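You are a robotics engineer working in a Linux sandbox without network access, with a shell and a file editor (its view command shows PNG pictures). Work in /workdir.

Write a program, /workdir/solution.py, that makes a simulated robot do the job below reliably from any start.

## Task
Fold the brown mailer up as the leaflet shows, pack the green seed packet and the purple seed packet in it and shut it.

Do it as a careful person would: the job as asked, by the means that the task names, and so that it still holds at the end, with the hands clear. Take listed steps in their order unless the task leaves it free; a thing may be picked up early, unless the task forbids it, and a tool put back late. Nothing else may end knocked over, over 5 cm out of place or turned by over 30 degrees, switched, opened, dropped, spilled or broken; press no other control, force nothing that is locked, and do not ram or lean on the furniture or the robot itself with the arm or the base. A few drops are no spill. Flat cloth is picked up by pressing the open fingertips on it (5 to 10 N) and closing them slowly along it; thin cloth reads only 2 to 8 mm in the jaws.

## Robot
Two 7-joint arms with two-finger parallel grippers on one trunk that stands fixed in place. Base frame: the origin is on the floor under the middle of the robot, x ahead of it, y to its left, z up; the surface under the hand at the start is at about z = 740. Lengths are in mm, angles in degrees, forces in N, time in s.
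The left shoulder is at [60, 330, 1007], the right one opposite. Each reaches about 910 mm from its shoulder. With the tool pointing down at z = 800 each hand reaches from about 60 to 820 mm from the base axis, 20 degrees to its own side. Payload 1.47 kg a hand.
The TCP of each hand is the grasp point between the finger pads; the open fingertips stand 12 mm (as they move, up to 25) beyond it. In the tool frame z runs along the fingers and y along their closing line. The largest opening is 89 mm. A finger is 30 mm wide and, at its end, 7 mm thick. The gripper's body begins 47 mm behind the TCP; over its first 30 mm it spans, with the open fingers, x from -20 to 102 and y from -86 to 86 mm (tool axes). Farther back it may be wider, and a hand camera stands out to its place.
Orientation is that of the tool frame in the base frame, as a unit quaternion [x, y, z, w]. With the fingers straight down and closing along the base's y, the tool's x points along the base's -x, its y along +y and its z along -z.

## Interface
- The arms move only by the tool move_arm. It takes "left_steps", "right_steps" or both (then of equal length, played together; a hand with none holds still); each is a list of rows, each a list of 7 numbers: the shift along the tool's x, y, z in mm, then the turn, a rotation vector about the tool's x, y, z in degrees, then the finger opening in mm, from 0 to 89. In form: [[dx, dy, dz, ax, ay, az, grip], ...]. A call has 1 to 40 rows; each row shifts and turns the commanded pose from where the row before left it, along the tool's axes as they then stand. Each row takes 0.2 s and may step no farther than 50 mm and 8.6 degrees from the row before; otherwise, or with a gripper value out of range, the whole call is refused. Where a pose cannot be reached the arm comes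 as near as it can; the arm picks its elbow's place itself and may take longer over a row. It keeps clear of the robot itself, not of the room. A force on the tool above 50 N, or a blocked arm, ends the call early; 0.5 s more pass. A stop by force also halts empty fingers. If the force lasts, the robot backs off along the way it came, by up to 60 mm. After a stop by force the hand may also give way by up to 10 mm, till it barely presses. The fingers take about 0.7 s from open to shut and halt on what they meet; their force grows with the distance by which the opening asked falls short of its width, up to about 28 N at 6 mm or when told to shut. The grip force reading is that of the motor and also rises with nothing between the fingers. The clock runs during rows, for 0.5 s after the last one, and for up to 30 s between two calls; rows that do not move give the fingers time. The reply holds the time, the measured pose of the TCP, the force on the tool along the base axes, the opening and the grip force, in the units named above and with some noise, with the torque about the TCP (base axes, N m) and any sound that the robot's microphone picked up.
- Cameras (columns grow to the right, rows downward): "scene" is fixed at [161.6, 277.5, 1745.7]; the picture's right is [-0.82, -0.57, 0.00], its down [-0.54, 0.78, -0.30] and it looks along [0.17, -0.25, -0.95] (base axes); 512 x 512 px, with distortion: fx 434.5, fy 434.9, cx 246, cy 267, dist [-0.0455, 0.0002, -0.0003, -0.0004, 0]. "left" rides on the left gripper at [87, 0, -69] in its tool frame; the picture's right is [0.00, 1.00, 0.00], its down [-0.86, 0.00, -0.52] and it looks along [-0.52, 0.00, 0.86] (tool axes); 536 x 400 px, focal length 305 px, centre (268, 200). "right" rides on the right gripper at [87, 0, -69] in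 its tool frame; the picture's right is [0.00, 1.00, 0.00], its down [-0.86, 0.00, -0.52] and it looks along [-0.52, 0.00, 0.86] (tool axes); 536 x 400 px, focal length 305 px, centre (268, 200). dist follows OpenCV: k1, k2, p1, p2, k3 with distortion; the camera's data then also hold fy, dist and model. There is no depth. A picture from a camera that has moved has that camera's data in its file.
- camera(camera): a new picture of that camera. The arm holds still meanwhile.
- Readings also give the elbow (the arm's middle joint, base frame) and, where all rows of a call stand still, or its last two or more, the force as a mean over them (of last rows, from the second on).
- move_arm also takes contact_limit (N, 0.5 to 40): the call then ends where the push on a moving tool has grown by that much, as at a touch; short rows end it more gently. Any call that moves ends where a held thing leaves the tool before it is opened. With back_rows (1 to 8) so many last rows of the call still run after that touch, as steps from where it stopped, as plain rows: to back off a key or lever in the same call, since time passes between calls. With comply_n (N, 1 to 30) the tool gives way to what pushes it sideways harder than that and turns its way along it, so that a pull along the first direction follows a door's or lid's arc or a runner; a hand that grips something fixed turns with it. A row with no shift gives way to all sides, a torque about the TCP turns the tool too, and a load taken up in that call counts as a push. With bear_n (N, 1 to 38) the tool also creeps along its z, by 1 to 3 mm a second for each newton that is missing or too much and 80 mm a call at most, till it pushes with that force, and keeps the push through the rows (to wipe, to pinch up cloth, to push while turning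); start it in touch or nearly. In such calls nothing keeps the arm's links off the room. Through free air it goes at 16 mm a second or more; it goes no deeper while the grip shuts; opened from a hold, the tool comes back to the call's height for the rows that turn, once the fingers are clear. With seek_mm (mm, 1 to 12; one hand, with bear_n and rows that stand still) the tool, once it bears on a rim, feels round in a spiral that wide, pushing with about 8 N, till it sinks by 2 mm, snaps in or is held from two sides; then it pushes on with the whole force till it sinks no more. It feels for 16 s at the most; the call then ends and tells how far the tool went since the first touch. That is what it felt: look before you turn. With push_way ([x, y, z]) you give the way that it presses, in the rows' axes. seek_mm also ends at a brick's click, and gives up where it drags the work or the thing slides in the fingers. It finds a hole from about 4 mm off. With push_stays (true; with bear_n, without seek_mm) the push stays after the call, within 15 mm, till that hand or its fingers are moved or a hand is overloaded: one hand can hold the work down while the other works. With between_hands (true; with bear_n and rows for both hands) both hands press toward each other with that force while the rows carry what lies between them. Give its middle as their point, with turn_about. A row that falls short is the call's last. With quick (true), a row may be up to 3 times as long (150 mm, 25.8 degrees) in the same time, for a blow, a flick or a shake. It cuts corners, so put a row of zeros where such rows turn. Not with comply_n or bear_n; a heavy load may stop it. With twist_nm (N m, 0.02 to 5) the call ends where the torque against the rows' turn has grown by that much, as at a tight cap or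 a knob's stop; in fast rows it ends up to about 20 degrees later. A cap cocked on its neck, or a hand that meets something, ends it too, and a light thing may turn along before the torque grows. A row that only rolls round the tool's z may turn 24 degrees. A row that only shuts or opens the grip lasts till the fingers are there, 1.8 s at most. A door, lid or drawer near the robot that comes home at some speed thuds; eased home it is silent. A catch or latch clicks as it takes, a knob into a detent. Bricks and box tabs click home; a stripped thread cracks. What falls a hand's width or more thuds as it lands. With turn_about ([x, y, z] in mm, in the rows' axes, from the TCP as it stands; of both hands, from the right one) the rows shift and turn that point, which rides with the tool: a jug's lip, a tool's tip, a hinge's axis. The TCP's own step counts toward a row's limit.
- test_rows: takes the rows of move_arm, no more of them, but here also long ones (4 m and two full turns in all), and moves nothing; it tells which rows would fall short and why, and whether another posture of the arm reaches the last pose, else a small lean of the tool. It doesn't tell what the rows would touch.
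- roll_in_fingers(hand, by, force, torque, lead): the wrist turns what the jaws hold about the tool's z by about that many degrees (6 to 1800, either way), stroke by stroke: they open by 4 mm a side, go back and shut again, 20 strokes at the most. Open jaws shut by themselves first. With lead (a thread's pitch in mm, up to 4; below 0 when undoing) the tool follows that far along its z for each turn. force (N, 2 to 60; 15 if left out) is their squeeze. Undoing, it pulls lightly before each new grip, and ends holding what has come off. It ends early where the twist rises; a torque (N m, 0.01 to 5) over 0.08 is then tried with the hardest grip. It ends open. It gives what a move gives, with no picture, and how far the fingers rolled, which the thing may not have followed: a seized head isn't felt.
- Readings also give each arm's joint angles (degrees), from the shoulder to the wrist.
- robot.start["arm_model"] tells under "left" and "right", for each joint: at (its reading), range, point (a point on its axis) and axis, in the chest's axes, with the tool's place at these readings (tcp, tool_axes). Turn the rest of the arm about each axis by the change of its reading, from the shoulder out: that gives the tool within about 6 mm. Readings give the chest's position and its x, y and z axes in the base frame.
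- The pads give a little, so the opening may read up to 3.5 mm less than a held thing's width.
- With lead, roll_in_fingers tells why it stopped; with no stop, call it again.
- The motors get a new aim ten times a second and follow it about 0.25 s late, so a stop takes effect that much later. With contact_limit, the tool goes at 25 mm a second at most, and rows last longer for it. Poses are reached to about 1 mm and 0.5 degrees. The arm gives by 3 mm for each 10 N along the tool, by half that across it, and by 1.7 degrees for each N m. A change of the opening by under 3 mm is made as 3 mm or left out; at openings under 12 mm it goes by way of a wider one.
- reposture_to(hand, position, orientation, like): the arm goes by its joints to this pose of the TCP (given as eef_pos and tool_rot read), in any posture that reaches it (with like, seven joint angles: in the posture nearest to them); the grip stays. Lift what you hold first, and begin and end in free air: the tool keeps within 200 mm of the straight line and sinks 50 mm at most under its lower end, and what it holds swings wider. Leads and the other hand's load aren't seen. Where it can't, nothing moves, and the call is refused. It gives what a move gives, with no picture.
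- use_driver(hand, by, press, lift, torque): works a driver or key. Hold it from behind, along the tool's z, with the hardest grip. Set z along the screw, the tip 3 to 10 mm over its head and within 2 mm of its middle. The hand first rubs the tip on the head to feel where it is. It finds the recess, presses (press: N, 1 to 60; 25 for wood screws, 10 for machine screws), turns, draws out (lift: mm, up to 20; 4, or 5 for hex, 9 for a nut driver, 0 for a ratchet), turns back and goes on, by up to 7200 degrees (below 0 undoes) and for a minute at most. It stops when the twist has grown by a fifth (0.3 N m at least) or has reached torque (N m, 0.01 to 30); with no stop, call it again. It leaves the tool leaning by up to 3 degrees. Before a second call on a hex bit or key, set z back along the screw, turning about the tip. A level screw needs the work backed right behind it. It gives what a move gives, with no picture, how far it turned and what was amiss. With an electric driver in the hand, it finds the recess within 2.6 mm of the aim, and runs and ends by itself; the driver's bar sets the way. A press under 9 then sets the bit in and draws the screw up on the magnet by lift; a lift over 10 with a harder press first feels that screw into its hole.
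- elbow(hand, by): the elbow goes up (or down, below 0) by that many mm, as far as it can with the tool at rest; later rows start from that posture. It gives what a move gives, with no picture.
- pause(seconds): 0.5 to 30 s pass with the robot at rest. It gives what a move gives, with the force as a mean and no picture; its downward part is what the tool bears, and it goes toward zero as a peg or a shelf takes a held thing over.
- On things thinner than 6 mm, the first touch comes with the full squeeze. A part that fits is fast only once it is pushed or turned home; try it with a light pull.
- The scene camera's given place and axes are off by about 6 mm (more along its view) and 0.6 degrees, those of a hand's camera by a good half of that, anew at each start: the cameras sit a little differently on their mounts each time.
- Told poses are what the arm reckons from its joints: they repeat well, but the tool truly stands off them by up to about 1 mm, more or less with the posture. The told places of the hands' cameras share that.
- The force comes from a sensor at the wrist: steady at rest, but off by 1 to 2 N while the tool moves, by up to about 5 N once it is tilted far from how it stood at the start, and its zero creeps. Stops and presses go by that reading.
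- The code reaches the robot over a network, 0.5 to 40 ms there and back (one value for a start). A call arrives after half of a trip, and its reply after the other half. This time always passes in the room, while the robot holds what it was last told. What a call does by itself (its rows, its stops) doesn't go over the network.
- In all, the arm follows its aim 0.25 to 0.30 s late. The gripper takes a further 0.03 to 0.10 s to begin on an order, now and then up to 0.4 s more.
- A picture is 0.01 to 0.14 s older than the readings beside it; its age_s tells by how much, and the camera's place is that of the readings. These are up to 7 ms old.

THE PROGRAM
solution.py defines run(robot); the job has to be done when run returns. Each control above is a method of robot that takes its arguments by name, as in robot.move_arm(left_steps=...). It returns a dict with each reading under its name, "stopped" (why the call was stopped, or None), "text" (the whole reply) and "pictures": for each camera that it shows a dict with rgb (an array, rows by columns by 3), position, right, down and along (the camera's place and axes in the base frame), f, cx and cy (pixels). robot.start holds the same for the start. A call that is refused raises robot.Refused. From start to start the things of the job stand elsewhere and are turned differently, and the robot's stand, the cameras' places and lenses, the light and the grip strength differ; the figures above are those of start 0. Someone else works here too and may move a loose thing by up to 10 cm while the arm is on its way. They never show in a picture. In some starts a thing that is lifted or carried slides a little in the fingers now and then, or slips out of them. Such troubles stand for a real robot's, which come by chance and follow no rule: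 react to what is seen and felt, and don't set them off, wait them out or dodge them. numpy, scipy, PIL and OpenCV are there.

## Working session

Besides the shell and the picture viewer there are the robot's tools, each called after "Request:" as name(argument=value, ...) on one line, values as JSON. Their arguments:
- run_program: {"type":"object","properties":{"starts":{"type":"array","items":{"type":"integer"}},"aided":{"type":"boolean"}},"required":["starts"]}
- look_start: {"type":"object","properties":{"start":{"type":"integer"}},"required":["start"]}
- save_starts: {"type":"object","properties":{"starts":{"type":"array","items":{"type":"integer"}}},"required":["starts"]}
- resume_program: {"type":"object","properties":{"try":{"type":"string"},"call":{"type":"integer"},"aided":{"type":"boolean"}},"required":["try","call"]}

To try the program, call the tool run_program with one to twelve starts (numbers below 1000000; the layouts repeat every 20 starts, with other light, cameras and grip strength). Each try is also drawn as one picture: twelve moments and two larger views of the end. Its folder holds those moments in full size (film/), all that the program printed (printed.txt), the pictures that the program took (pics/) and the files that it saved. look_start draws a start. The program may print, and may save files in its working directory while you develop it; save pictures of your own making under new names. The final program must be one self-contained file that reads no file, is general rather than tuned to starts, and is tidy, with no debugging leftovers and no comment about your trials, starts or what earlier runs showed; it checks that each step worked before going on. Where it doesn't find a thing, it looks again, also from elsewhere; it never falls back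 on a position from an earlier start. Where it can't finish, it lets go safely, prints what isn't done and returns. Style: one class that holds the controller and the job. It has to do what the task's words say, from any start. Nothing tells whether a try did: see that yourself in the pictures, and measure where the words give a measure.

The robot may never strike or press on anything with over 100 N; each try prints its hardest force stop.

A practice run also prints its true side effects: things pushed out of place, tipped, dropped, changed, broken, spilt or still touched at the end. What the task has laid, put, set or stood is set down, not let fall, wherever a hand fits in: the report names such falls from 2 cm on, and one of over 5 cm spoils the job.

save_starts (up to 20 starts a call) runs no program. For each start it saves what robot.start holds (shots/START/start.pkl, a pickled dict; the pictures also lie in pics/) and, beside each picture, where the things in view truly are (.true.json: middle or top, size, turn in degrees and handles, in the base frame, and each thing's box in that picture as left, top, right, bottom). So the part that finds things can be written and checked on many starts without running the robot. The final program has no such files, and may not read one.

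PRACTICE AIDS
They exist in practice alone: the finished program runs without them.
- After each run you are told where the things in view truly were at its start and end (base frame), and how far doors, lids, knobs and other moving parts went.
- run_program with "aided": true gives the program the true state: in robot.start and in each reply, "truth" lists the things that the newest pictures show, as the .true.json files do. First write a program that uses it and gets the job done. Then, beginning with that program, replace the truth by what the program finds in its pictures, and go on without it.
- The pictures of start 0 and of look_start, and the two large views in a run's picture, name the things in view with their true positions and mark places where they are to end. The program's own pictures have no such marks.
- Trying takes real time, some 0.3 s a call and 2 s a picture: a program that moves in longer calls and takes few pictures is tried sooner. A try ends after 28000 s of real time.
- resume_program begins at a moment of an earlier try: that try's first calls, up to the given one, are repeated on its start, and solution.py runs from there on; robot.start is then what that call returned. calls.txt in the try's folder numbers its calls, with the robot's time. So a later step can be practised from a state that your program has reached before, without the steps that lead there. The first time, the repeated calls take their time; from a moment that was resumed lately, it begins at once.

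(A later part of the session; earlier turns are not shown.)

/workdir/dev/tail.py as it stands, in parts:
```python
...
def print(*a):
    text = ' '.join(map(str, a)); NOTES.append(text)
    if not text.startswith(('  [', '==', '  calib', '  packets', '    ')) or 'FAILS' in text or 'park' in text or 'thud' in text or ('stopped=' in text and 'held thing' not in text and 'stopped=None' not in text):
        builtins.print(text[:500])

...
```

```bash
cd /workdir && sed -n 45,110p runs/097_start800/calls.txt | tr '\n' ';'; echo; echo; sed -n 45,120p runs/097_start822/calls.txt | tr '\n' ';'; echo; cat dev/mk2.py; ls dev; ls runs | tail -30
```

```text
45 64.8 s move_arm;46 66.6 s move_arm;47 67.4 s move_arm;48 68.2 s move_arm;49 68.2 s test_rows;50 73.0 s move_arm;51 74.0 s move_arm;52 75.8 s move_arm;53 76.6 s move_arm;54 77.4 s move_arm;55 78.2 s move_arm;56 78.9 s move_arm;57 80.8 s move_arm;58 81.6 s move_arm;59 82.4 s move_arm;60 83.2 s move_arm;61 84.0 s move_arm;62 84.8 s move_arm;63 85.5 s move_arm;64 86.3 s move_arm;65 87.1 s move_arm;66 88.5 s move_arm;67 89.3 s move_arm;68 90.1 s move_arm;69 91.5 s move_arm;70 91.6 s test_rows;71 96.2 s move_arm;72 96.3 s test_rows;73 100.9 s move_arm;74 102.5 s reposture_to;75 103.5 s pause;76 103.5 s camera;77 103.7 s test_rows;78 108.5 s move_arm;79 109.5 s pause;80 109.5 s camera;81 110.6 s move_arm;82 112.3 s move_arm;83 113.1 s move_arm;84 113.9 s move_arm;85 114.7 s move_arm;86 115.4 s move_arm;87 115.6 s test_rows;88 120.5 s move_arm;89 122.3 s reposture_to;90 123.3 s pause;91 123.3 s camera;92 123.5 s test_rows;93 128.3 s move_arm;94 129.9 s move_arm;95 130.9 s move_arm;96 131.9 s move_arm;97 132.7 s move_arm;98 133.5 s move_arm;99 134.2 s move_arm;100 135.3 s move_arm;101 135.3 s test_rows;102 137.5 s move_arm;103 137.5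 s test_rows;104 139.5 s move_arm;105 139.7 s test_rows;106 142.2 s move_arm;107 142.4 s test_rows;108 149.2 s move_arm;109 150.2 s pause;110 150.2 s camera;

45 63.7 s move_arm;46 64.5 s move_arm;47 65.2 s move_arm;48 65.3 s test_rows;49 70.1 s move_arm;50 71.1 s reposture_to;51 72.3 s move_arm;52 74.0 s move_arm;53 74.7 s move_arm;54 75.5 s move_arm;55 76.2 s move_arm;56 77.0 s move_arm;57 77.8 s move_arm;58 78.5 s move_arm;59 80.3 s move_arm;60 81.0 s move_arm;61 81.8 s move_arm;62 82.6 s move_arm;63 83.3 s move_arm;64 84.1 s move_arm;65 84.8 s move_arm;66 85.6 s move_arm;67 86.4 s move_arm;68 87.7 s move_arm;69 88.5 s move_arm;70 89.2 s move_arm;71 90.0 s move_arm;72 91.4 s move_arm;73 91.5 s test_rows;74 96.1 s move_arm;75 96.2 s test_rows;76 100.9 s move_arm;77 101.9 s pause;78 101.9 s camera;79 102.1 s test_rows;80 106.9 s move_arm;81 107.8 s reposture_to;82 108.8 s pause;83 108.9 s camera;84 110.1 s move_arm;85 111.8 s move_arm;86 112.5 s move_arm;87 113.3 s move_arm;88 114.0 s move_arm;89 114.8 s move_arm;90 115.6 s move_arm;91 115.8 s test_rows;92 120.5 s move_arm;93 121.9 s reposture_to;94 122.9 s pause;95 122.9 s camera;96 123.1 s test_rows;97 127.8 s move_arm;98 129.4 s move_arm;99 130.4 s move_arm;100 131.3 s move_arm;101 132.1 s move_arm;102 132.9 s move_arm;103 133.6 s move_arm;104 134.4 s move_arm;105 135.1 s move_arm;106 135.9 s move_arm;107 136.7 s move_arm;108 137.6 s move_arm;109 137.6 s test_rows;110 139.7 s move_arm;111 139.7 s test_rows;112 141.7 s move_arm;113 141.8 s test_rows;114 144.5 s move_arm;115 144.7 s test_rows;116 151.4 s move_arm;117 152.4 s pause;118 152.5 s camera;119 153.5 s test_rows;120 156.2 s move_arm;
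"""mk2.py [last=N] [fails=N] [from=RUN:STEP] | final : builds solution.py"""
import sys, glob, zlib, base64, pickle
o = dict(a.split('=') for a in sys.argv[1:] if '=' in a)
src = ''.join(open(f'/workdir/src/{n}.py').read() for n in ('a_geometry', 'b_poses', 'c_motion', 'd_vision', 'd2_finding', 'e_job'))
if 'final' not in sys.argv:
    state = None
    if 'from' in o:
        run, step = o['from'].split(':'); raw = open(glob.glob(f'/workdir/runs/{run}*/state{step}.pkl')[0], 'rb').read()
        state = base64.b64encode(zlib.compress(raw)).decode(); print('resume', glob.glob(f'/workdir/runs/{run}*/state{step}.pkl')[0], 'call', pickle.loads(raw)['n'])
    src += f"\nLAST = {o.get('last', 99)}\nMAX_FAILS = {o.get('fails', 0)}\nPEEK = {o['peek'].split(',') if 'peek' in o else None}\nTESTROWS = {o.get('testrows', 0)}\nSTATE = {state!r}\n" + open('/workdir/dev/tail.py').read()
    if 'patch' in o:
        src += open(f"/workdir/dev/{o['patch']}.py").read()
open('/workdir/solution.py', 'w').write(src); compile(src, 's', 'exec')
bik.py
dry.py
dry2.py
dry3.py
dryall.sh
e1.py
e10.py
e11.py
e12.py
e13.py
e2.py
e3.py
e4.py
e5.py
e6.py
e7.py
e8.py
e9.py
ends.py
geom.py
handb.py
inb.py
lib0.py
lib1.py
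lockb.py
m.py
map1.py
mk.sh
mk2.py
mk3.py
mk4.py
mkx.py
model.py
mont.py
movb.py
p1.py
pk.py
rect.py
revis.py
rt.py
scanb.py
showmap.py
side2d.py
sidelog.py
sub.py
tail.py
vis.py
vt1.py
why.py
x1.py
x10.py
x2.py
x3.py
x4.py
x5.py
x6.py
x7.py
x8.py
x9.py
091_start528
091_start549
091_start570
091_start593
091_start614
091_start635
091_start656
091_start677
091_start698
091_start719
092_start322
093_start549
093_start570
093_start635
094_start549
095_start570
096_start570
096_start635
096_start742
097_start1018
097_start800
097_start822
097_start843
097_start864
097_start885
097_start906
097_start927
097_start951
097_start972
097_start994
```

```bash
cd /workdir && cat src/b_poses.py | sed -n 1,140p
```

```text
# ------------------------------------------------------------------------------ hand poses

def down(azimuth):
    """Tool axes with the fingers straight down and the camera on the side of the azimuth."""
    return turn(Z, azimuth) @ np.diag([1.0, -1.0, -1.0])


def lean(azimuth, tilt):
    """Rotation that leans the hand's body toward the azimuth."""
    return turn((-sind(azimuth), cosd(azimuth), 0), tilt)


def tips_at(point, axes, opening=0, toward=None, out=0):
    """Pose with the middle of the fingertips at a point.

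    With toward, it is the tip of the finger that lies that way, out mm behind its pad.
    """
    aside = 0 if toward is None else (opening / 2 + out) * np.sign(axes[:, 1] @ toward)
    return vec(*point) - axes @ vec(0, aside, reach(opening)), axes, opening


def lowest_tip(pose):
    """The middle of the lowest edge of the fingertips."""
    position, axes, opening = pose
    corners = position + grid((-15, 15), (-opening / 2 - 5, opening / 2 + 5), [reach(opening)]) @ axes.T
    return corners[corners[:, 2] < corners[:, 2].min() + 2].mean(0)


def pressing(point, axes, opening):
    return vec(*point) - lowest_tip((np.zeros(3), axes, opening)), axes, opening


def moved(pose, shift):
    return pose[0] + shift, pose[1], pose[2]


def opened(pose, opening):
    return pose[0], pose[1], opening


def swung(pose, pivot, rotation):
    return pivot + rotation @ (pose[0] - pivot), rotation @ pose[1], pose[2]


def looking(eye, target, azimuth, opening=0):
    """Pose whose camera looks from eye at target, the picture's top toward the azimuth."""
    along = unit(vec(*target) - eye)
    right = unit(np.cross(along, (cosd(azimuth), sind(azimuth), 0)))
    axes = np.array([right, np.cross(along, right), along]).T @ CAMERA_AXES
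    return vec(*eye) - axes @ CAMERA_AT, axes, opening


# Poses in the mailer frame. s is +1 for the left hand or side and -1 for the right.

BASE_HOLD = pressing((42, 0, CARD), lean(0, 41) @ down(0), 89)
FRONT_HINGE = vec(-49, 0, CARD / 2)
FRONT_RETREAT = vec(-35, 0, 45)


def wall_pinch(s, full=False, winged=False):
    """In a full box the fingers stay above the packets; beside a folded wing, in the middle."""
    v, tilt = (0, 5) if winged else (40, 15)
    return tips_at((-49, v * s, 47 if full else 28), lean(90 * s, tilt) @ down(90 * s))


def slide_hold(s):
    return pressing((0, 105 * s, CARD), down(0), 0)


def back_hold(s):
    return pressing((84, 45 * s, CARD), lean(90 * s, 20) @ lean(0, 25) @ down(0), 0)


def side_hold(s):
    return pressing((0, 172 * s, CARD), lean(90 * s, 12) @ down(90 * s), 60)


def rim_hold(s, winged=True):
    """Until the wing of that side is folded, there is room for shut fingers only."""
    u, opening = (-5, 60) if winged else (-18, 0)
    return tips_at((u, 86.5 * s, 62), lean(90 * s, 20) @ down(90 * s), opening)


def front_bite(s):
    """One pad against the edge of the flat front wall."""
    return tips_at((-109, 30 * s, 0), lean(180, 2.5) @ down(-90 * s), 89, -X)


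def edge_raised(bite, angle):
    """The bite with the front wall lifted; the hand leans back, away from the one that holds."""
    edge = bite[0] - vec(44.5, 0, reach(89))
    return moved(swung(bite, edge, lean(180, angle / 5)), (60 - 60 * cosd(angle), 0, 60 * sind(angle) + 1))


def front_push(s, angle):
    """One finger driving the front wall over: first by its edge, then on its face."""
    axes = lean(180, 20) @ down(-90 * s)
    along, under = vec(-cosd(angle), 0, sind(angle)), vec(-sind(angle), 0, -cosd(angle))
    hinge = FRONT_HINGE + Y * np.interp(angle, (60, 120), (30 * s, 0))
    if angle < 70:
        return tips_at(hinge + 60 * along + CARD / 2 * under + 12 * axes[:, 2], axes, 50, -X)
    return tips_at(hinge + 47 * along + CARD / 2 * under, axes, 24, -X)


def base_raised(pinch, angle):
    """The pinch on the front wall, with the base swung up about the back wall's crease."""
    shift = 98 * vec(1 - cosd(angle), 0, sind(angle))
    return moved(swung(pinch, FRONT_HINGE, turn(Y, 0.4 * angle)), shift)


def back_push(s, angle):
    """Shut fingers driving the back wall over: by the wing while the lid is in the way."""
    axes = lean(0, 20) @ down(90 * s)
    along, under = vec(cosd(angle), 0, sind(angle)), vec(sind(angle), 0, -cosd(angle))
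    hinge = vec(49, s * np.interp(angle, (110, 130), (95, 0)), CARD / 2) + CARD / 2 * under
    if angle < 72:
        return tips_at(hinge + 143 * along + 20 * axes[:, 2], axes, 0, -X, 12)
    radius = np.interp(angle, (110, 135), (123, 47))
    return tips_at(hinge + radius * along, axes, 0, -X, np.interp(angle, (72, 110), (12, 6)))


def back_entry(s, angle):
    """The way in under the wing."""
    return [moved(back_push(s, angle), shift) for shift in ((14, 55 * s, 10), (14, 0, 0))]


def back_retreat(s):
    return [moved(back_push(s, 135), shift) for shift in ((0, 0, 0), (50, 20 * s, 20), (105, 60 * s, 45))]


def back_righting(s):
    """From above, behind the wing, and on till the back wall stands upright."""
    behind = moved(back_push(s, 72), 14 * X)
    return [moved(behind, 50 * Z), behind, back_push(s, 85), back_push(s, 104)]


def flap_follower(angle, radius):
    """Where a fingertip 30 mm wide is while it swings a flap about an upright crease.
```

```bash
cd /workdir && ls runs/092_start322; grep -n "passed its limit" runs/*/log.txt runs/*/printed.txt runs/*/notes.txt 2>/dev/null | cut -c1-230 | tail -30; sed -n 1,90p dev/tail.py
```

```text
calls.txt
film
film.png
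printed.txt
solution.py
runs/027_start7/printed.txt:4:276s l tip[ -3.6 238.8  73.5] e[ 7.3 42.8 58.2] F[ -2.2  -7.3 -21.5] w12.9 stopped in row 5 (left hand): the force on the tool passed its limit a
runs/027_start7/printed.txt:6:277s l tip[ -2.4 216.   70.1] e[ 8.3 29.9 37. ] F[ -1.5  -5.6 -20.6] w11.8 stopped in row 4 (left hand): the force on the tool passed its limit a
runs/027_start7/printed.txt:7:277s r tip[-49.5 -48.4  30.7] e[-0.9 -4.   2.3] F[-0.8 -0.3  3.8] w2.7 stopped in row 4 (left hand): the force on the tool passed its limit a
runs/059_start101/printed.txt:1:  [54] lift_edge<<genexpr>: stopped=stopped in row 1 (left hand): the force on the tool passed its limit at 50 N (the readings are from after the stop); the commanded pose is now the measured one  
runs/059_start101/printed.txt:2:fold the front wall up: stopped in row 1 (left hand): the force on the tool passed its limit at 50 N (the readings are from after the stop); the commanded pose is now the measured one
runs/059_start108/printed.txt:6:  [496] travel<look<drag_tab_down<fold_side: stopped=stopped in row 6 (left hand): the force on the tool passed its limit at 50 N (the readings are from after the stop); the commanded pose is now th
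runs/059_start108/printed.txt:7:fold the second side: stopped in row 6 (left hand): the force on the tool passed its limit at 50 N (the readings are from after the stop); the commanded pose is now the measured one
runs/059_start115/printed.txt:2:  [200] lift_edge<<genexpr>: stopped=stopped in row 1 (left hand): the force on the tool passed its limit at 50 N (the readings are from after the stop); the commanded pose is now the measured one  
runs/059_start115/printed.txt:3:fold the front wall up: stopped in row 1 (left hand): the force on the tool passed its limit at 50 N (the readings are from after the stop); the commanded pose is now the measured one
runs/060_start101/printed.txt:2:  [54] exp<step: stopped=stopped in row 1 (left hand): the force on the tool passed its limit at 50 N (the readings are from after the stop); the commanded pose is now the measured one  
runs/060_start101/printed.txt:3:stopped in row 1 (left hand): the force on the tool passed its limit at 50 N (the readings are from after the stop); the commanded pose is now the measured one
runs/060_start101/printed.txt:25:stopped in row 1 (left hand): the force on the tool passed its limit at 50 N (the readings are from after the stop); the commanded pose is now the measured one
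runs/070_start113/printed.txt:1:  [97] lift_edge<<genexpr><fold_front: stopped=stopped in row 3 (left hand): the force on the tool passed its limit at 50 N (the readings are from after the stop); the commanded pose is now the meas
runs/070_start113/printed.txt:2:fold the front wall up: stopped in row 3 (left hand): the force on the tool passed its limit at 50 N (the readings are from after the stop); the commanded pose is now the measured one
runs/087_start322/printed.txt:1:fold the front wall up: stopped in row 1 (left hand): the force on the tool passed its limit at 50 N (the readings are from after the stop); the commanded pose is now the measured one
runs/089_start322/printed.txt:22:stopped in row 1 (left hand): the force on the tool passed its limit at 50 N (the readings are from after the stop); the commanded pose is now the measured one
runs/091_start528/printed.txt:1:fold the front wall up: stopped in row 1 (left hand): the force on the tool passed its limit at 50 N (the readings are from after the stop); the commanded pose is now the measured one
runs/097_start800/printed.txt:1:fold the front wall up: stopped in row 1 (left hand): the force on the tool passed its limit at 50 N (the readings are from after the stop); the commanded pose is now the measured one
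runs/097_start822/printed.txt:1:fold the front wall up: stopped in row 2 (left hand): the force on the tool passed its limit at 50 N (the readings are from after the stop); the commanded pose is now the measured one
runs/059_start101/notes.txt:7:  [54] lift_edge<<genexpr>: stopped=stopped in row 1 (left hand): the force on the tool passed its limit at 50 N (the readings are from after the stop); the commanded pose is now the measured one  
runs/059_start101/notes.txt:8:fold the front wall up: stopped in row 1 (left hand): the force on the tool passed its limit at 50 N (the readings are from after the stop); the commanded pose is now the measured one
runs/059_start108/notes.txt:61:  [496] travel<look<drag_tab_down<fold_side: stopped=stopped in row 6 (left hand): the force on the tool passed its limit at 50 N (the readings are from after the stop); the commanded pose is now the
runs/059_start108/notes.txt:62:fold the second side: stopped in row 6 (left hand): the force on the tool passed its limit at 50 N (the readings are from after the stop); the commanded pose is now the measured one
runs/059_start115/notes.txt:25:  [200] lift_edge<<genexpr>: stopped=stopped in row 1 (left hand): the force on the tool passed its limit at 50 N (the readings are from after the stop); the commanded pose is now the measured one  
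runs/059_start115/notes.txt:26:fold the front wall up: stopped in row 1 (left hand): the force on the tool passed its limit at 50 N (the readings are from after the stop); the commanded pose is now the measured one
runs/060_start101/notes.txt:2:  [54] exp<step: stopped=stopped in row 1 (left hand): the force on the tool passed its limit at 50 N (the readings are from after the stop); the commanded pose is now the measured one  
runs/060_start101/notes.txt:3:stopped in row 1 (left hand): the force on the tool passed its limit at 50 N (the readings are from after the stop); the commanded pose is now the measured one
runs/060_start101/notes.txt:25:stopped in row 1 (left hand): the force on the tool passed its limit at 50 N (the readings are from after the stop); the commanded pose is now the measured one
runs/070_start113/notes.txt:10:  [97] lift_edge<<genexpr><fold_front: stopped=stopped in row 3 (left hand): the force on the tool passed its limit at 50 N (the readings are from after the stop); the commanded pose is now the measu
runs/070_start113/notes.txt:11:fold the front wall up: stopped in row 3 (left hand): the force on the tool passed its limit at 50 N (the readings are from after the stop); the commanded pose is now the measured one


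# ======================================================================= development harness
import base64, builtins, pickle, time, traceback, zlib
NOTES = []


def print(*a):
    text = ' '.join(map(str, a)); NOTES.append(text)
    if not text.startswith(('  [', '==', '  calib', '  packets', '    ')) or 'FAILS' in text or 'park' in text or 'thud' in text or ('stopped=' in text and 'held thing' not in text and 'stopped=None' not in text):
        builtins.print(text[:500])

np.set_printoptions(precision=1, suppress=True, linewidth=200)
TRUE_NAME = {'lid wing': 'wing', 'wall top': 'rim', 'outer wall': 'wall', 'tuck flap': 'flap', 'tuck': 'flap'}
SHORT = lambda n: ''.join(w[0] for w in n.split()).upper().replace('LW', 'LWi' if 'wing' in n else 'LW').replace('RW', 'RWi' if 'wing' in n else 'RW')


def digest(truth):
    things = truth['things'] if isinstance(truth, dict) else (truth or [])
    out = dict(angles={}, packets=[], place=None)
    for t in things:
        n = t['name']
        if n == 'brown mailer':
            out['place'] = vec(*t['centre'][:2], wrap(t['yaw'] + 90)); out['tilt'] = t['tilt']
        elif n == 'seed packet':
            out['packets'].append((*t['centre'], t['yaw'] + 90, t['tilt']))
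        elif n.startswith('brown mailer') and 'now' in t:
            n = n[13:]
            for a, b in TRUE_NAME.items():
                n = n.replace(a, b)
            out['angles'][n] = t['now']
    return out


def true_box(t):
    half, axes = vec(*t['size']) / 2, turn(Z, t['yaw'])
    if 'leaflet' in t['name']:
        return vec(*t['centre']), vec(half[0], np.hypot(half[1], half[2]), 3), axes @ turn(X, np.degrees(np.arctan2(half[2], half[1])))
    return vec(*t['centre']), half, axes @ turn(X, 90) if t['tilt'] > 60 else axes


class Proxy:
    def __init__(s, robot, n):
        s.r, s.n, s.start, s.Refused, s.truth, s.t, s.log, s.last = robot, n, robot.start, robot.Refused, None, 0, [], robot.start

    def __getattr__(s, name):
        def call(**k):
            if TESTROWS and name == 'move_arm' and max(map(len, (v for v in k.values() if isinstance(v, list)))) > 8:
                s.n += 1
                t = s.r.test_rows(**{a: b for a, b in k.items() if a.endswith('steps')})
                'every row' in t['text'] or builtins.print(s.n, t['text'][:300])
            s.n += 1
            try:
                r = getattr(s.r, name)(**k)
            except s.Refused as e:
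                s.n -= 1; print(f'[{s.n}] REFUSED {name} {str(e)[:200]}', vec(*k.get('like', [])), vec(*s.last[k['hand'] + '_joint angles']) if 'like' in k else ''); raise
            s.last = r if 'left_eef_pos' in r else getattr(s, 'last')
            s.t = r.get('time_s', s.t)
            if name == 'test_rows':
                if 'every row' not in r['text']:
                    print(f"  [{s.n}] test_rows {r['text'][:130]}")
            elif name == 'camera':
                s.truth = r.get('truth')
            else:
                import inspect
                where = '<'.join(f.function for f in inspect.stack(0)[1:8] if f.function not in ('call', 'move', 'go', 'nudge', 'perform', 'run', 'job'))
                s.log.append(f"{s.n} {s.t:.0f}s {where} " + ' | '.join(
                    f"{h[0]} {vec(*r[h + '_eef_pos'])} w{r[h + '_width']:.1f} F{vec(*r[h + '_wrist_force'])}" for h in SIGN) + f" {r.get('stopped') or ''} {'CLICK' * ('click' in r['text'])}")
                if r.get('stopped') and 'contact_limit' not in k or 'heard' in r['text'] or 'out of reach' in r['text']:
                    t = r['text']
                    print(f"  [{s.n}] {where}: stopped={r.get('stopped')}", t[t.find('heard'):][:40].split('\n')[0] if 'heard' in t else '', [l for l in t.split('\n') if 'out of reach' in l] or '', *([vec(*r[h + '_joint angles']) for h in SIGN] if 'out of reach' in t else []))
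            return r
        return call


class Dev(Packer):
    KEYS = ('arms', 'aim', 'zero', 'duty', 'load', 'white', 'mount', 'table', 'blocked', 'support', 'heights', 'place', 'angles', 'packets', 'packed', 'done', 'seated', 'locked')

    def read_arm(self, hand):
        return None if STATE else super().read_arm(hand)

    def snap(self, hand):
        view = super().snap(hand)
        view['n'] = self.robot.n
        self.seen.append(dict(n=self.robot.n, hand=hand, hands=view['hands'], truth=digest(self.robot.truth), poses={h: self.measured(h) for h in SIGN},
                              **pickle.loads(pickle.dumps({k: getattr(self, k) for k in ('place', 'angles', 'mount', 'white', 'table', 'packets', 'packed', 'load')}))))
        return view

    def call(self, control, **k):
        if control == 'move_arm' and self.things:
```

```bash
cd /workdir && cat runs/060_start101/printed.txt | cut -c1-250; echo ----; cat runs/089_start322/printed.txt | cut -c1-250; echo ---; grep -n "passed its limit" runs/*/log.txt | cut -c1-50; grep -B14 -A2 "passed its limit" runs/070_start113/log.txt | cut -c1-220;  grep -B14 -A2 "passed its limit" runs/059_start115/log.txt | cut -c1-220
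```

```text
== 1 exp call 53 t=0 cpu=0
  [54] exp<step: stopped=stopped in row 1 (left hand): the force on the tool passed its limit at 50 N (the readings are from after the stop); the commanded pose is now the measured one  
stopped in row 1 (left hand): the force on the tool passed its limit at 50 N (the readings are from after the stop); the commanded pose is now the measured one
time_s: 75.4
left_eef_pos: [389.4, 50.5, 762.1]
left_tool_rot: [0.925, -0.083, -0.37, -0.033]
left_wrist_force: [0.4, 0.4, 2.2]
left_wrist_torque: [-0.04, -0.02, 0.03]
left_width: 88.9
left_finger_force: 0.1
left_joint angles: [43.9, 43.8, -14.7, 93.3, 23.1, 87.6, 8.8]
left_elbow: [242.2, 173.1, 1183.0]
right_eef_pos: [281.4, 41.4, 754.0]
right_tool_rot: [0.77, 0.638, 0.012, 0.014]
right_wrist_force: [0.3, 0.0, 0.5]
right_wrist_torque: [-0.03, 0.03, 0.0]
right_width: 88.9
right_finger_force: 0.6
right_joint angles: [57.0, 16.4, 2.5, 137.4, -6.1, 25.6, -14.4]
right_elbow: [131.1, -217.1, 1273.0]
right joints allow a turn about the tool's z of: [240.0, -200.0]
chest position: [0.0, 0.2, 1006.9]
chest axes: [[1.0, 0.0, -0.0001], [0.0, 1.0, 0.0], [0.0001, 0.0, 1.0]]
stops so far: 1, the hardest at 50 N
stopped in row 1 (left hand): the force on the tool passed its limit at 50 N (the readings are from after the stop); the commanded pose is now the measured one
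0 [0.3 0.1 0.5] [0.3 0.5 2.2] [41.3 -0.2 22.1] [352.  58. -11.] 0 {}
1 [-0.3 -0.2  0.4] [0.6 0.7 1.7] [41.1 -0.4 22.1] [352.  57. -11.] 0 {}
2 [-0.4  0.1  0.1] [0.6 0.5 1.7] [41.1 -0.4 22.1] [352.  57. -11.] 0 {}
3 [-0.2  0.1  0.3] [0.3 0.4 2. ] [41.  -0.5 22.1] [352.  57. -11.] 0 {}
4 [-0.6 -0.1  0. ] [0.8 0.3 1.5] [41.2 -0.6 22.2] [352.  57. -11.] 0 {}
5 [-0.3 -0.2 -0.1] [ 0.5 -0.1  1.7] [41.2 -0.6 22.1] [352.  57. -11.] 0 {}
6 [-0.3  0.1  0.2] [0.2 0.  1.7] [41.2 -0.6 22.1] [352.  57. -11.] 0 {}
7 [-1.5  0.1 -0.1] [0.4 0.2 1.5] [41.2 -0.7 22.2] [353.  57. -11.] 0 {}
8 [-0.1  0.3 -0.2] [ 0.7 -0.3  1.5] [41.2 -0.7 22.2] [353.  57. -11.] 0 {}
9 [-0.3  0.1 -0.1] [ 0.5 -0.2  1.7] [41.2 -0.7 22.2] [353.  57. -11.] 0 {}
10 [-1.2 -0.5  0. ] [ 0.5 -0.   1.4] [41.2 -0.6 22.2] [353.  57. -11.] 0 {}
11 [-1.1 -0.   0. ] [0.7 0.  1.4] [41.2 -0.6 22.2] [353.  57. -10.] 0 {}
12 [-1.2 -0.1  0. ] [ 0.6 -0.1  1.6] [41.2 -0.6 22.2] [354.  57. -11.] 0 {}
13 [-1.1  0.1 -0.2] [0.6 0.2 1.6] [41.2 -0.6 22.2] [354.  57. -11.] 0 {}
GAVE UP
----
time_s: 126.3
left_eef_pos: [499.8, 133.3, 762.3]
left_tool_rot: [0.933, 0.119, -0.338, 0.042]
left_wrist_force: [1.2, 0.0, 0.8]
left_wrist_torque: [0.0, 0.29, -0.08]
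left_width: 88.8
left_finger_force: 0.1
left_joint angles: [16.9, 46.3, -2.4, 86.2, 20.0, 84.2, 20.6]
left_elbow: [298.0, 260.0, 1171.9]
right_eef_pos: [407.1, 79.6, 753.6]
right_tool_rot: [0.614, 0.789, 0.012, 0.008]
right_wrist_force: [0.7, 0.5, 2.5]
right_wrist_torque: [0.01, 0.01, 0.01]
right_width: 88.8
right_finger_force: 0.5
right_joint angles: [49.8, 30.4, 0.1, 114.3, -1.8, 33.9, -52.9]
right_elbow: [184.9, -182.0, 1232.9]
right joints allow a turn about the tool's z of: [270.0, -160.0]
chest position: [0.0, 0.0, 1007.1]
chest axes: [[1.0, 0.0, 0.0], [0.0, 1.0, 0.0], [0.0, 0.0, 1.0]]
stops so far: 1, the hardest at 50 N
stopped in row 1 (left hand): the force on the tool passed its limit at 50 N (the readings are from after the stop); the commanded pose is now the measured one
time_s: 127.4
left_eef_pos: [499.8, 133.4, 762.3]
left_tool_rot: [0.932, 0.119, -0.339, 0.043]
left_wrist_force: [1.4, 0.4, 0.9]
left_mean force: [1.35, 0.32, 0.78]
left_wrist_torque: [0.0, 0.28, -0.07]
left_width: 88.8
left_finger_force: 0.4
left_joint angles: [16.9, 46.3, -2.4, 86.2, 20.0, 84.2, 20.5]
left_elbow: [298.1, 259.9, 1171.0]
right_eef_pos: [406.8, 79.6, 753.5]
right_tool_rot: [0.614, 0.789, 0.012, 0.008]
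right_wrist_force: [1.2, 0.0, 3.1]
right_mean force: [1.12, 0.18, 3.02]
right_wrist_torque: [-0.05, -0.05, 0.01]
right_width: 89.3
right_finger_force: 0.6
right_joint angles: [49.9, 30.4, 0.1, 114.4, -1.8, 33.8, -52.9]
right_elbow: [184.9, -182.0, 1232.9]
chest position: [0.0, 0.0, 1007.1]
chest axes: [[1.0, 0.0, 0.0], [0.0, 1.0, 0.0], [0.0, 0.0, 1.0]]
stops so far: 1, the hardest at 50 N
---
runs/059_start101/log.txt:33:54 75s lift_edge<<gen
runs/059_start108/log.txt:381:496 848s travel<look
runs/059_start115/log.txt:147:200 252s lift_edge<<
runs/060_start101/log.txt:1:54 75s exp<step l [389
runs/070_start113/log.txt:71:97 123s lift_edge<<ge
81 107s bear<hold l [406.4  74.5 761.2] w89.2 F[-4.1  3.8 26.2] | r [ 328.3 -419.2 1071.1] w0.0 F[-0.1 -0.3 -0.2]  
83 112s travel<fold_front l [406.5  74.4 761.2] w89.2 F[-3.9  3.5 26.2] | r [297.7  37.2 823.9] w88.8 F[-0.3 -0.2 -0.4]  
84 113s snap<snap<glance<glance<fold_front l [406.6  74.4 761.2] w89.2 F[-4.   3.6 26.2] | r [297.4  36.9 824.1] w88.8 F[-0.3 -0.2 -0.3]  
86 114s lift_edge<<genexpr><fold_front l [406.6  74.4 761.2] w89.2 F[-3.9  3.5 26.1] | r [299.5  35.9 758.9] w88.8 F[-0.6 -0.3 -0.1]  
87 116s lift_edge<<genexpr> l [406.6  74.4 761.2] w89.2 F[-3.8  3.5 26.2] | r [300.6  35.8 754.3] w88.8 F[-0.1 -1.8  2.4]  
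88 116s lift_edge<<genexpr> l [406.6  74.4 761.2] w89.2 F[-3.9  3.5 26.2] | r [304.9  35.9 754.2] w88.8 F[-1.8 -0.3  2.8]  
89 117s lift_edge<<genexpr> l [406.6  74.4 761.2] w89.2 F[-3.6  3.4 26. ] | r [305.5  36.4 754. ] w88.8 F[-4.5 -1.6  3.9]  
90 118s lift_edge<<genexpr> l [406.7  74.3 761.2] w89.2 F[-3.4  3.2 25.9] | r [305.6  36.5 754. ] w89.2 F[-6.4 -0.7  2.8]  
91 119s lift_edge<<genexpr> l [407.   74.3 761.2] w89.2 F[-2.8  3.1 25.5] | r [305.9  36.  753.8] w89.2 F[-9.2 -1.6  4.1]  
92 119s lift_edge<<genexpr> l [407.7  74.2 760.9] w89.2 F[-0.8  2.3 24.6] | r [306.9  35.8 753.8] w89.2 F[-10.4  -2.1   2.9]  
93 120s lift_edge<<genexpr> l [408.4  74.4 761.1] w89.2 F[ 0.3  2.  23.9] | r [307.7  35.6 753.6] w89.2 F[-11.8  -2.9   3.5]  
94 121s lift_edge<<genexpr> l [408.9  74.7 761. ] w89.2 F[ 1.2  1.9 23.4] | r [308.6  35.8 753.8] w89.2 F[-12.6  -2.9   3.6]  
95 122s lift_edge<<genexpr> l [409.   74.7 761. ] w89.2 F[ 1.3  1.9 23.3] | r [308.7  35.8 753.8] w89.2 F[-12.5  -3.    3.7]  
96 122s lift_edge<<genexpr> l [409.6  74.7 761. ] w89.2 F[ 1.9  1.8 23.1] | r [309.2  35.4 753.8] w89.2 F[-12.1  -2.4   1.8]  
97 123s lift_edge<<genexpr><fold_front l [411.8  75.  762. ] w88.8 F[1.1 1.5 4.3] | r [312.8  35.2 761.9] w88.8 F[-0.6 -0.3  0.2] stopped in row 3 (left hand): the force on the tool passed its limit at 50 N (the readings
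98 126s back_off<back_off l [411.5  74.8 761.9] w88.8 F[0.3 1.4 3.2] | r [310.6  35.3 846.9] w88.8 F[-0.3 -0.2 -0.1]  
99 128s back_off<back_off l [442.7  77.4 834.8] w88.8 F[0.  0.8 1.5] | r [310.5  35.3 846.5] w88.8 F[-0.3 -0.1 -0.1]  
184 235s bear<hold l [482.1  48.8 761.7] w89.3 F[-7.2  3.7 18.7] | r [ 330.7 -419.1 1071.1] w0.0 F[ 0.3  0.2 -0.3]  
185 236s bear<hold l [482.1  48.8 761.7] w89.3 F[-4.   1.9 17.2] | r [ 330.8 -419.2 1071. ] w0.0 F[ 0.6 -0.1  0. ]  
186 237s bear<hold l [482.1  48.8 761.6] w89.3 F[-5.9  3.  21.9] | r [ 330.7 -419.1 1071.1] w0.0 F[ 0.3 -0.1 -0.2]  
187 238s bear<hold l [482.1  48.8 761.6] w89.3 F[-2.7  1.4 20.4] | r [ 330.8 -419.2 1071. ] w0.0 F[ 0.5  0.1 -0.2]  
189 242s travel<fold_front l [482.1  48.8 761.6] w89.3 F[-2.7  0.7 20.1] | r [372.3  14.8 824.5] w88.8 F[ 0.5  0.2 -0.4]  
191 244s lift_edge<<genexpr><fold_front l [482.1  48.7 761.6] w89.3 F[-2.7  1.4 20.2] | r [373.6  17.  759. ] w88.8 F[ 0.7  0.  -0.1]  
192 245s lift_edge<<genexpr> l [482.1  48.7 761.6] w89.3 F[-2.6  1.3 20.2] | r [373.8  17.3 754.9] w88.8 F[-0.1 -1.   3.6]  
193 246s bear<lift_edge l [482.1  48.7 761.6] w89.3 F[-2.6  1.3 20.4] | r [373.8  17.3 754.8] w88.8 F[ 0.  -1.2  3.7]  
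194 247s bear<lift_edge l [482.1  48.7 761.6] w89.3 F[-2.6  1.2 20.2] | r [373.8  17.3 754.8] w88.8 F[-0.3 -1.1  4.1]  
195 248s bear<lift_edge l [482.1  48.7 761.6] w89.3 F[-2.7  1.3 20.3] | r [373.8  17.3 754.9] w88.8 F[ 0.8 -0.4  2.2]  
196 248s lift_edge<<genexpr> l [482.1  48.7 761.6] w89.3 F[-2.6  1.4 20.3] | r [378.8  17.1 754.7] w88.8 F[-0.8  0.3  2.7]  
197 249s lift_edge<<genexpr> l [482.1  48.7 761.6] w89.3 F[-2.5  1.2 20. ] | r [380.2  17.5 754.4] w88.8 F[-2.2 -0.3  3.5]  
198 250s lift_edge<<genexpr> l [482.1  48.7 761.6] w89.3 F[-2.5  1.2 20.3] | r [380.3  17.6 754.4] w88.8 F[-4.2  0.8  2.2]  
199 251s lift_edge<<genexpr> l [482.1  48.7 761.6] w89.3 F[-2.3  1.  19.9] | r [380.5  17.7 754.2] w89.3 F[-7.8 -0.1  3.7]  
200 252s lift_edge<<genexpr> l [482.9  48.8 762.2] w88.8 F[-1.3  0.7  0. ] | r [381.2  17.5 754.5] w88.8 F[ 0.9 -0.2  1.2] stopped in row 1 (left hand): the force on the tool passed its limit at 50 N (the readings are fr
201 254s back_off<back_off l [482.9  48.7 762.1] w88.8 F[-2.2  0.8  1.1] | r [379.8  17.2 839.2] w88.8 F[ 0.4 -0.1 -0.2]  
202 256s back_off<back_off l [516.9  51.2 831.9] w88.8 F[-0.9  0.  -2.4] | r [379.7  17.2 838.7] w88.8 F[ 0.5 -0.1 -0.2]  
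```

```bash
cd /workdir && cat dev/ends.py; ls runs/097_start822/film; ls runs/097_start822/pics | tail -50 | tr '\n' ' '; cat dev/x10.py
```

```text
"""ends.py RUN : montage of the last hand picture and last film frame of each try"""
import sys, glob
from PIL import Image, ImageDraw
runs = sorted(glob.glob(f'/workdir/runs/{sys.argv[1]}_*'))
W, H = 268, 200
out = Image.new('RGB', (3 * (W + 200), ((len(runs) + 2) // 3) * H))
for i, d in enumerate(runs):
    last = sorted(glob.glob(d + '/pics/*.png'), key=lambda f: int(f.split('/')[-1].split('_')[0]))[-1]
    film = sorted(glob.glob(d + '/film/*.png'))[-1]
    x, y = i % 3 * (W + 200), i // 3 * H
    out.paste(Image.open(last).convert('RGB').resize((W, H)), (x, y))
    out.paste(Image.open(film).convert('RGB').crop((120, 0, 520, 400)).resize((200, 200)), (x + W, y))
    ImageDraw.Draw(out).text((x + 3, y + 3), d.split('_')[-1], fill=(255, 255, 0))
out.save('/tmp/ends.png')
00_0s.png
01_37s.png
02_86s.png
03_128s.png
04_179s.png
05_300s.png
06_428s.png
07_658s.png
08_776s.png
09_911s.png
10_1127s.png
11_1269s.png
655_left.json 655_left.png 661_right.json 661_right.png 666_right.json 666_right.png 668_right.json 668_right.png 677_right.json 677_right.png 679_right.json 679_right.png 683_right.json 683_right.png 701_left.json 701_left.png 711_left.json 711_left.png 715_right.json 715_right.png 720_right.json 720_right.png 723_left.json 723_left.png 729_right.json 729_right.png 733_right.json 733_right.png 735_right.json 735_right.png 746_left.json 746_left.png 748_left.json 748_left.png 754_right.json 754_right.png 774_left.json 774_left.png 789_right.json 789_right.png 799_right.json 799_right.png 819_left.json 819_left.png 829_left.json 829_left.png 846_left.json 846_left.png 870_left.json 870_left.png 
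_perform = Dev.perform


def perform(self, title, step):
    if title in ('fold the front wall up', 'fold the back wall up', 'pack the purple packet', 'fold the first wing') and not any(self.duty.values()):
        self.place = self.place + {'fold the fr': (50, -75, 14), 'fold the ba': (-60, 60, -12), 'pack the pu': (70, 50, 20), 'fold the fi': (-40, -80, -20)}[title[:11]]
        builtins.print('belief shifted before', title)
    return _perform(self, title, step)


Dev.perform = perform
```

```bash
cd /workdir && cat > dev/packs.py <<'EOF'
"""packs.py RUN : for each try, the last pictures in which each packet is plainly seen"""
import sys, glob, numpy as np, cv2
from PIL import Image, ImageDraw
runs = sorted(glob.glob(f'/workdir/runs/{sys.argv[1]}_*'))
W, H = 228, 170
out = Image.new('RGB', (6 * W, ((len(runs) + 1) // 2) * H))
for i, d in enumerate(runs):
    pics = sorted(glob.glob(d + '/pics/*.png'), key=lambda f: int(f.split('/')[-1].split('_')[0]))
    pics = [p for p in pics if 'scene' not in p][-45:]
    areas = []
    for p in pics:
        hsv = cv2.cvtColor(np.array(Image.open(p).convert('RGB')), cv2.COLOR_RGB2HSV)[40:330, 170:366]
        h, s, v = [hsv[..., k].astype(int) for k in range(3)]
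        areas.append((((h > 40) & (h < 80) & (s > 70) & (v > 70)).sum(), ((h > 122) & (h < 160) & (s > 50) & (v > 50)).sum()))
    areas = np.array(areas)
    g = np.nonzero(areas[:, 0] > 900)[0]; pu = np.nonzero(areas[:, 1] > 500)[0]
    pick = [g[-1] if len(g) else 0, pu[-2] if len(pu) > 1 else 0, pu[-1] if len(pu) else 0]
    for k, j in enumerate(pick):
        x, y = (i % 2 * 3 + k) * W, i // 2 * H
        out.paste(Image.open(pics[j]).convert('RGB').resize((W, H)), (x, y))
        ImageDraw.Draw(out).text((x + 3, y + 3), d.split('_')[-1] + ' ' + pics[j].split('/')[-1], fill=(255, 255, 0))
out.save('/tmp/packs.png')
EOF
python dev/packs.py 097
```

```text
(no output)
```

View /tmp/packs.png

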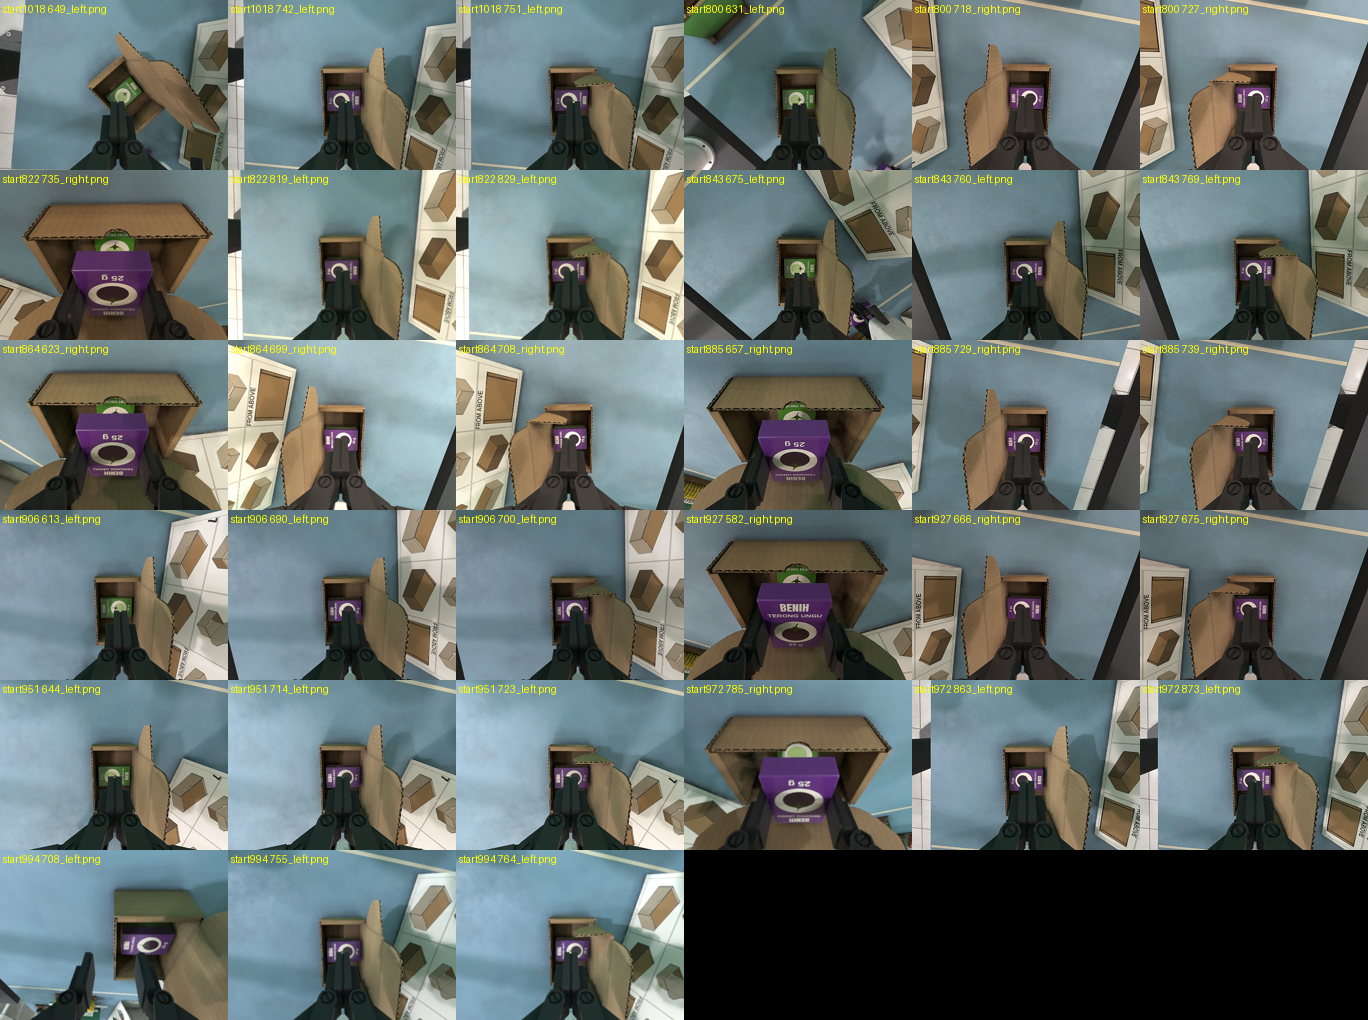

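```bash
cd /workdir && python - <<'EOF'
import glob
from PIL import Image, ImageDraw
def mont(d, lo, hi, out, cols=6):
    pics = sorted(glob.glob(d + '/pics/*.png'), key=lambda f: int(f.split('/')[-1].split('_')[0]))
    pics = [p for p in pics if lo <= int(p.split('/')[-1].split('_')[0]) <= hi]
    W, H = 228, 170
    im = Image.new('RGB', (cols * W, ((len(pics) + cols - 1) // cols) * H))
    for i, p in enumerate(pics):
        x, y = i % cols * W, i // cols * H
        im.paste(Image.open(p).convert('RGB').resize((W, H)), (x, y))
        ImageDraw.Draw(im).text((x + 3, y + 3), p.split('/')[-1], fill=(255, 255, 0))
    return im
a = mont('runs/097_start994', 600, 700, 0); b = mont('runs/097_start972', 520, 680, 0)
im = Image.new('RGB', (a.width, a.height + b.height + 10)); im.paste(a, (0, 0)); im.paste(b, (0, a.height + 10)); im.save('/tmp/m.png'); print(im.size)
EOF
```

```text
(1368, 860)
```

View /tmp/m.png

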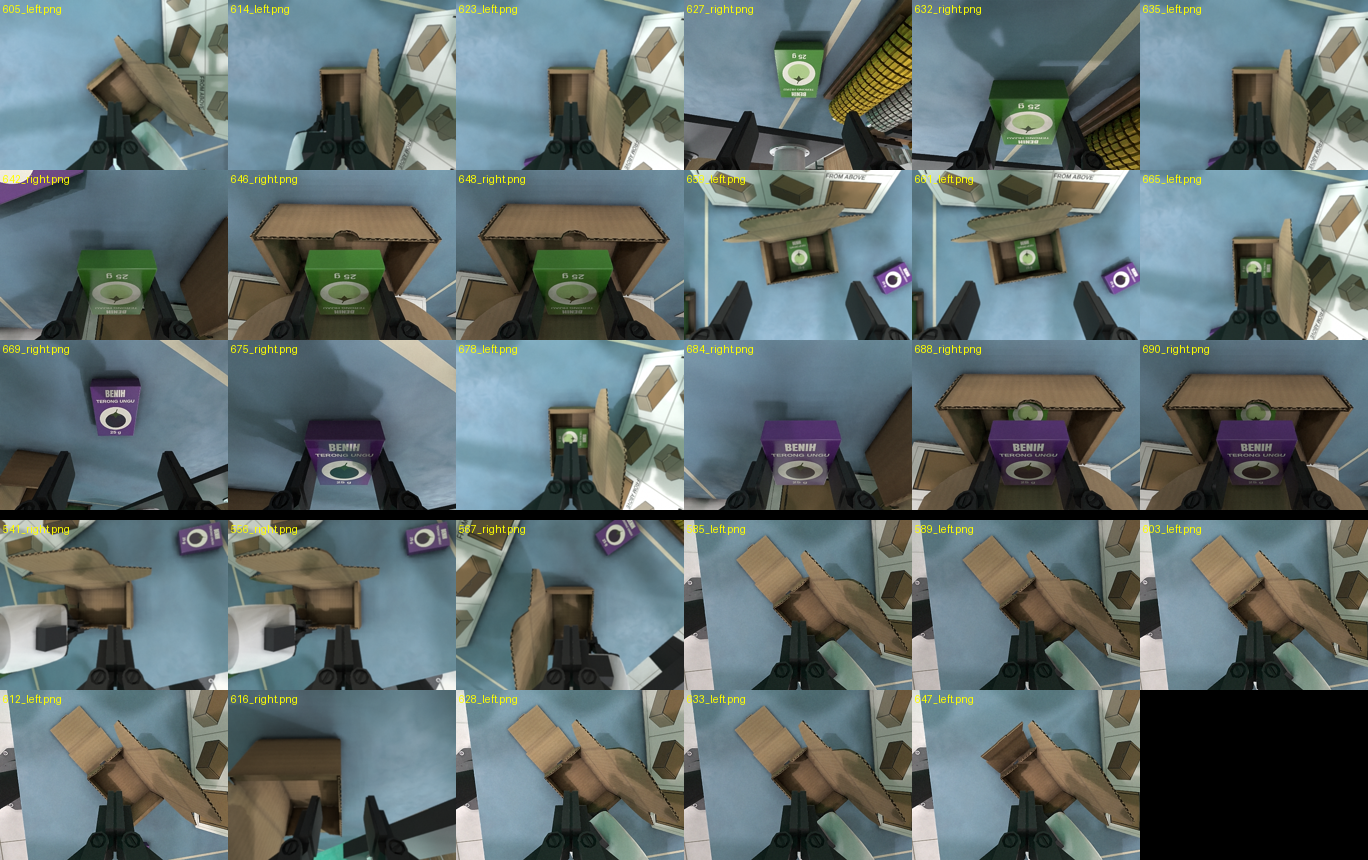

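```bash
cd /workdir && python dev/mk2.py fails=6 patch=x10
```

```text
(no output)
```

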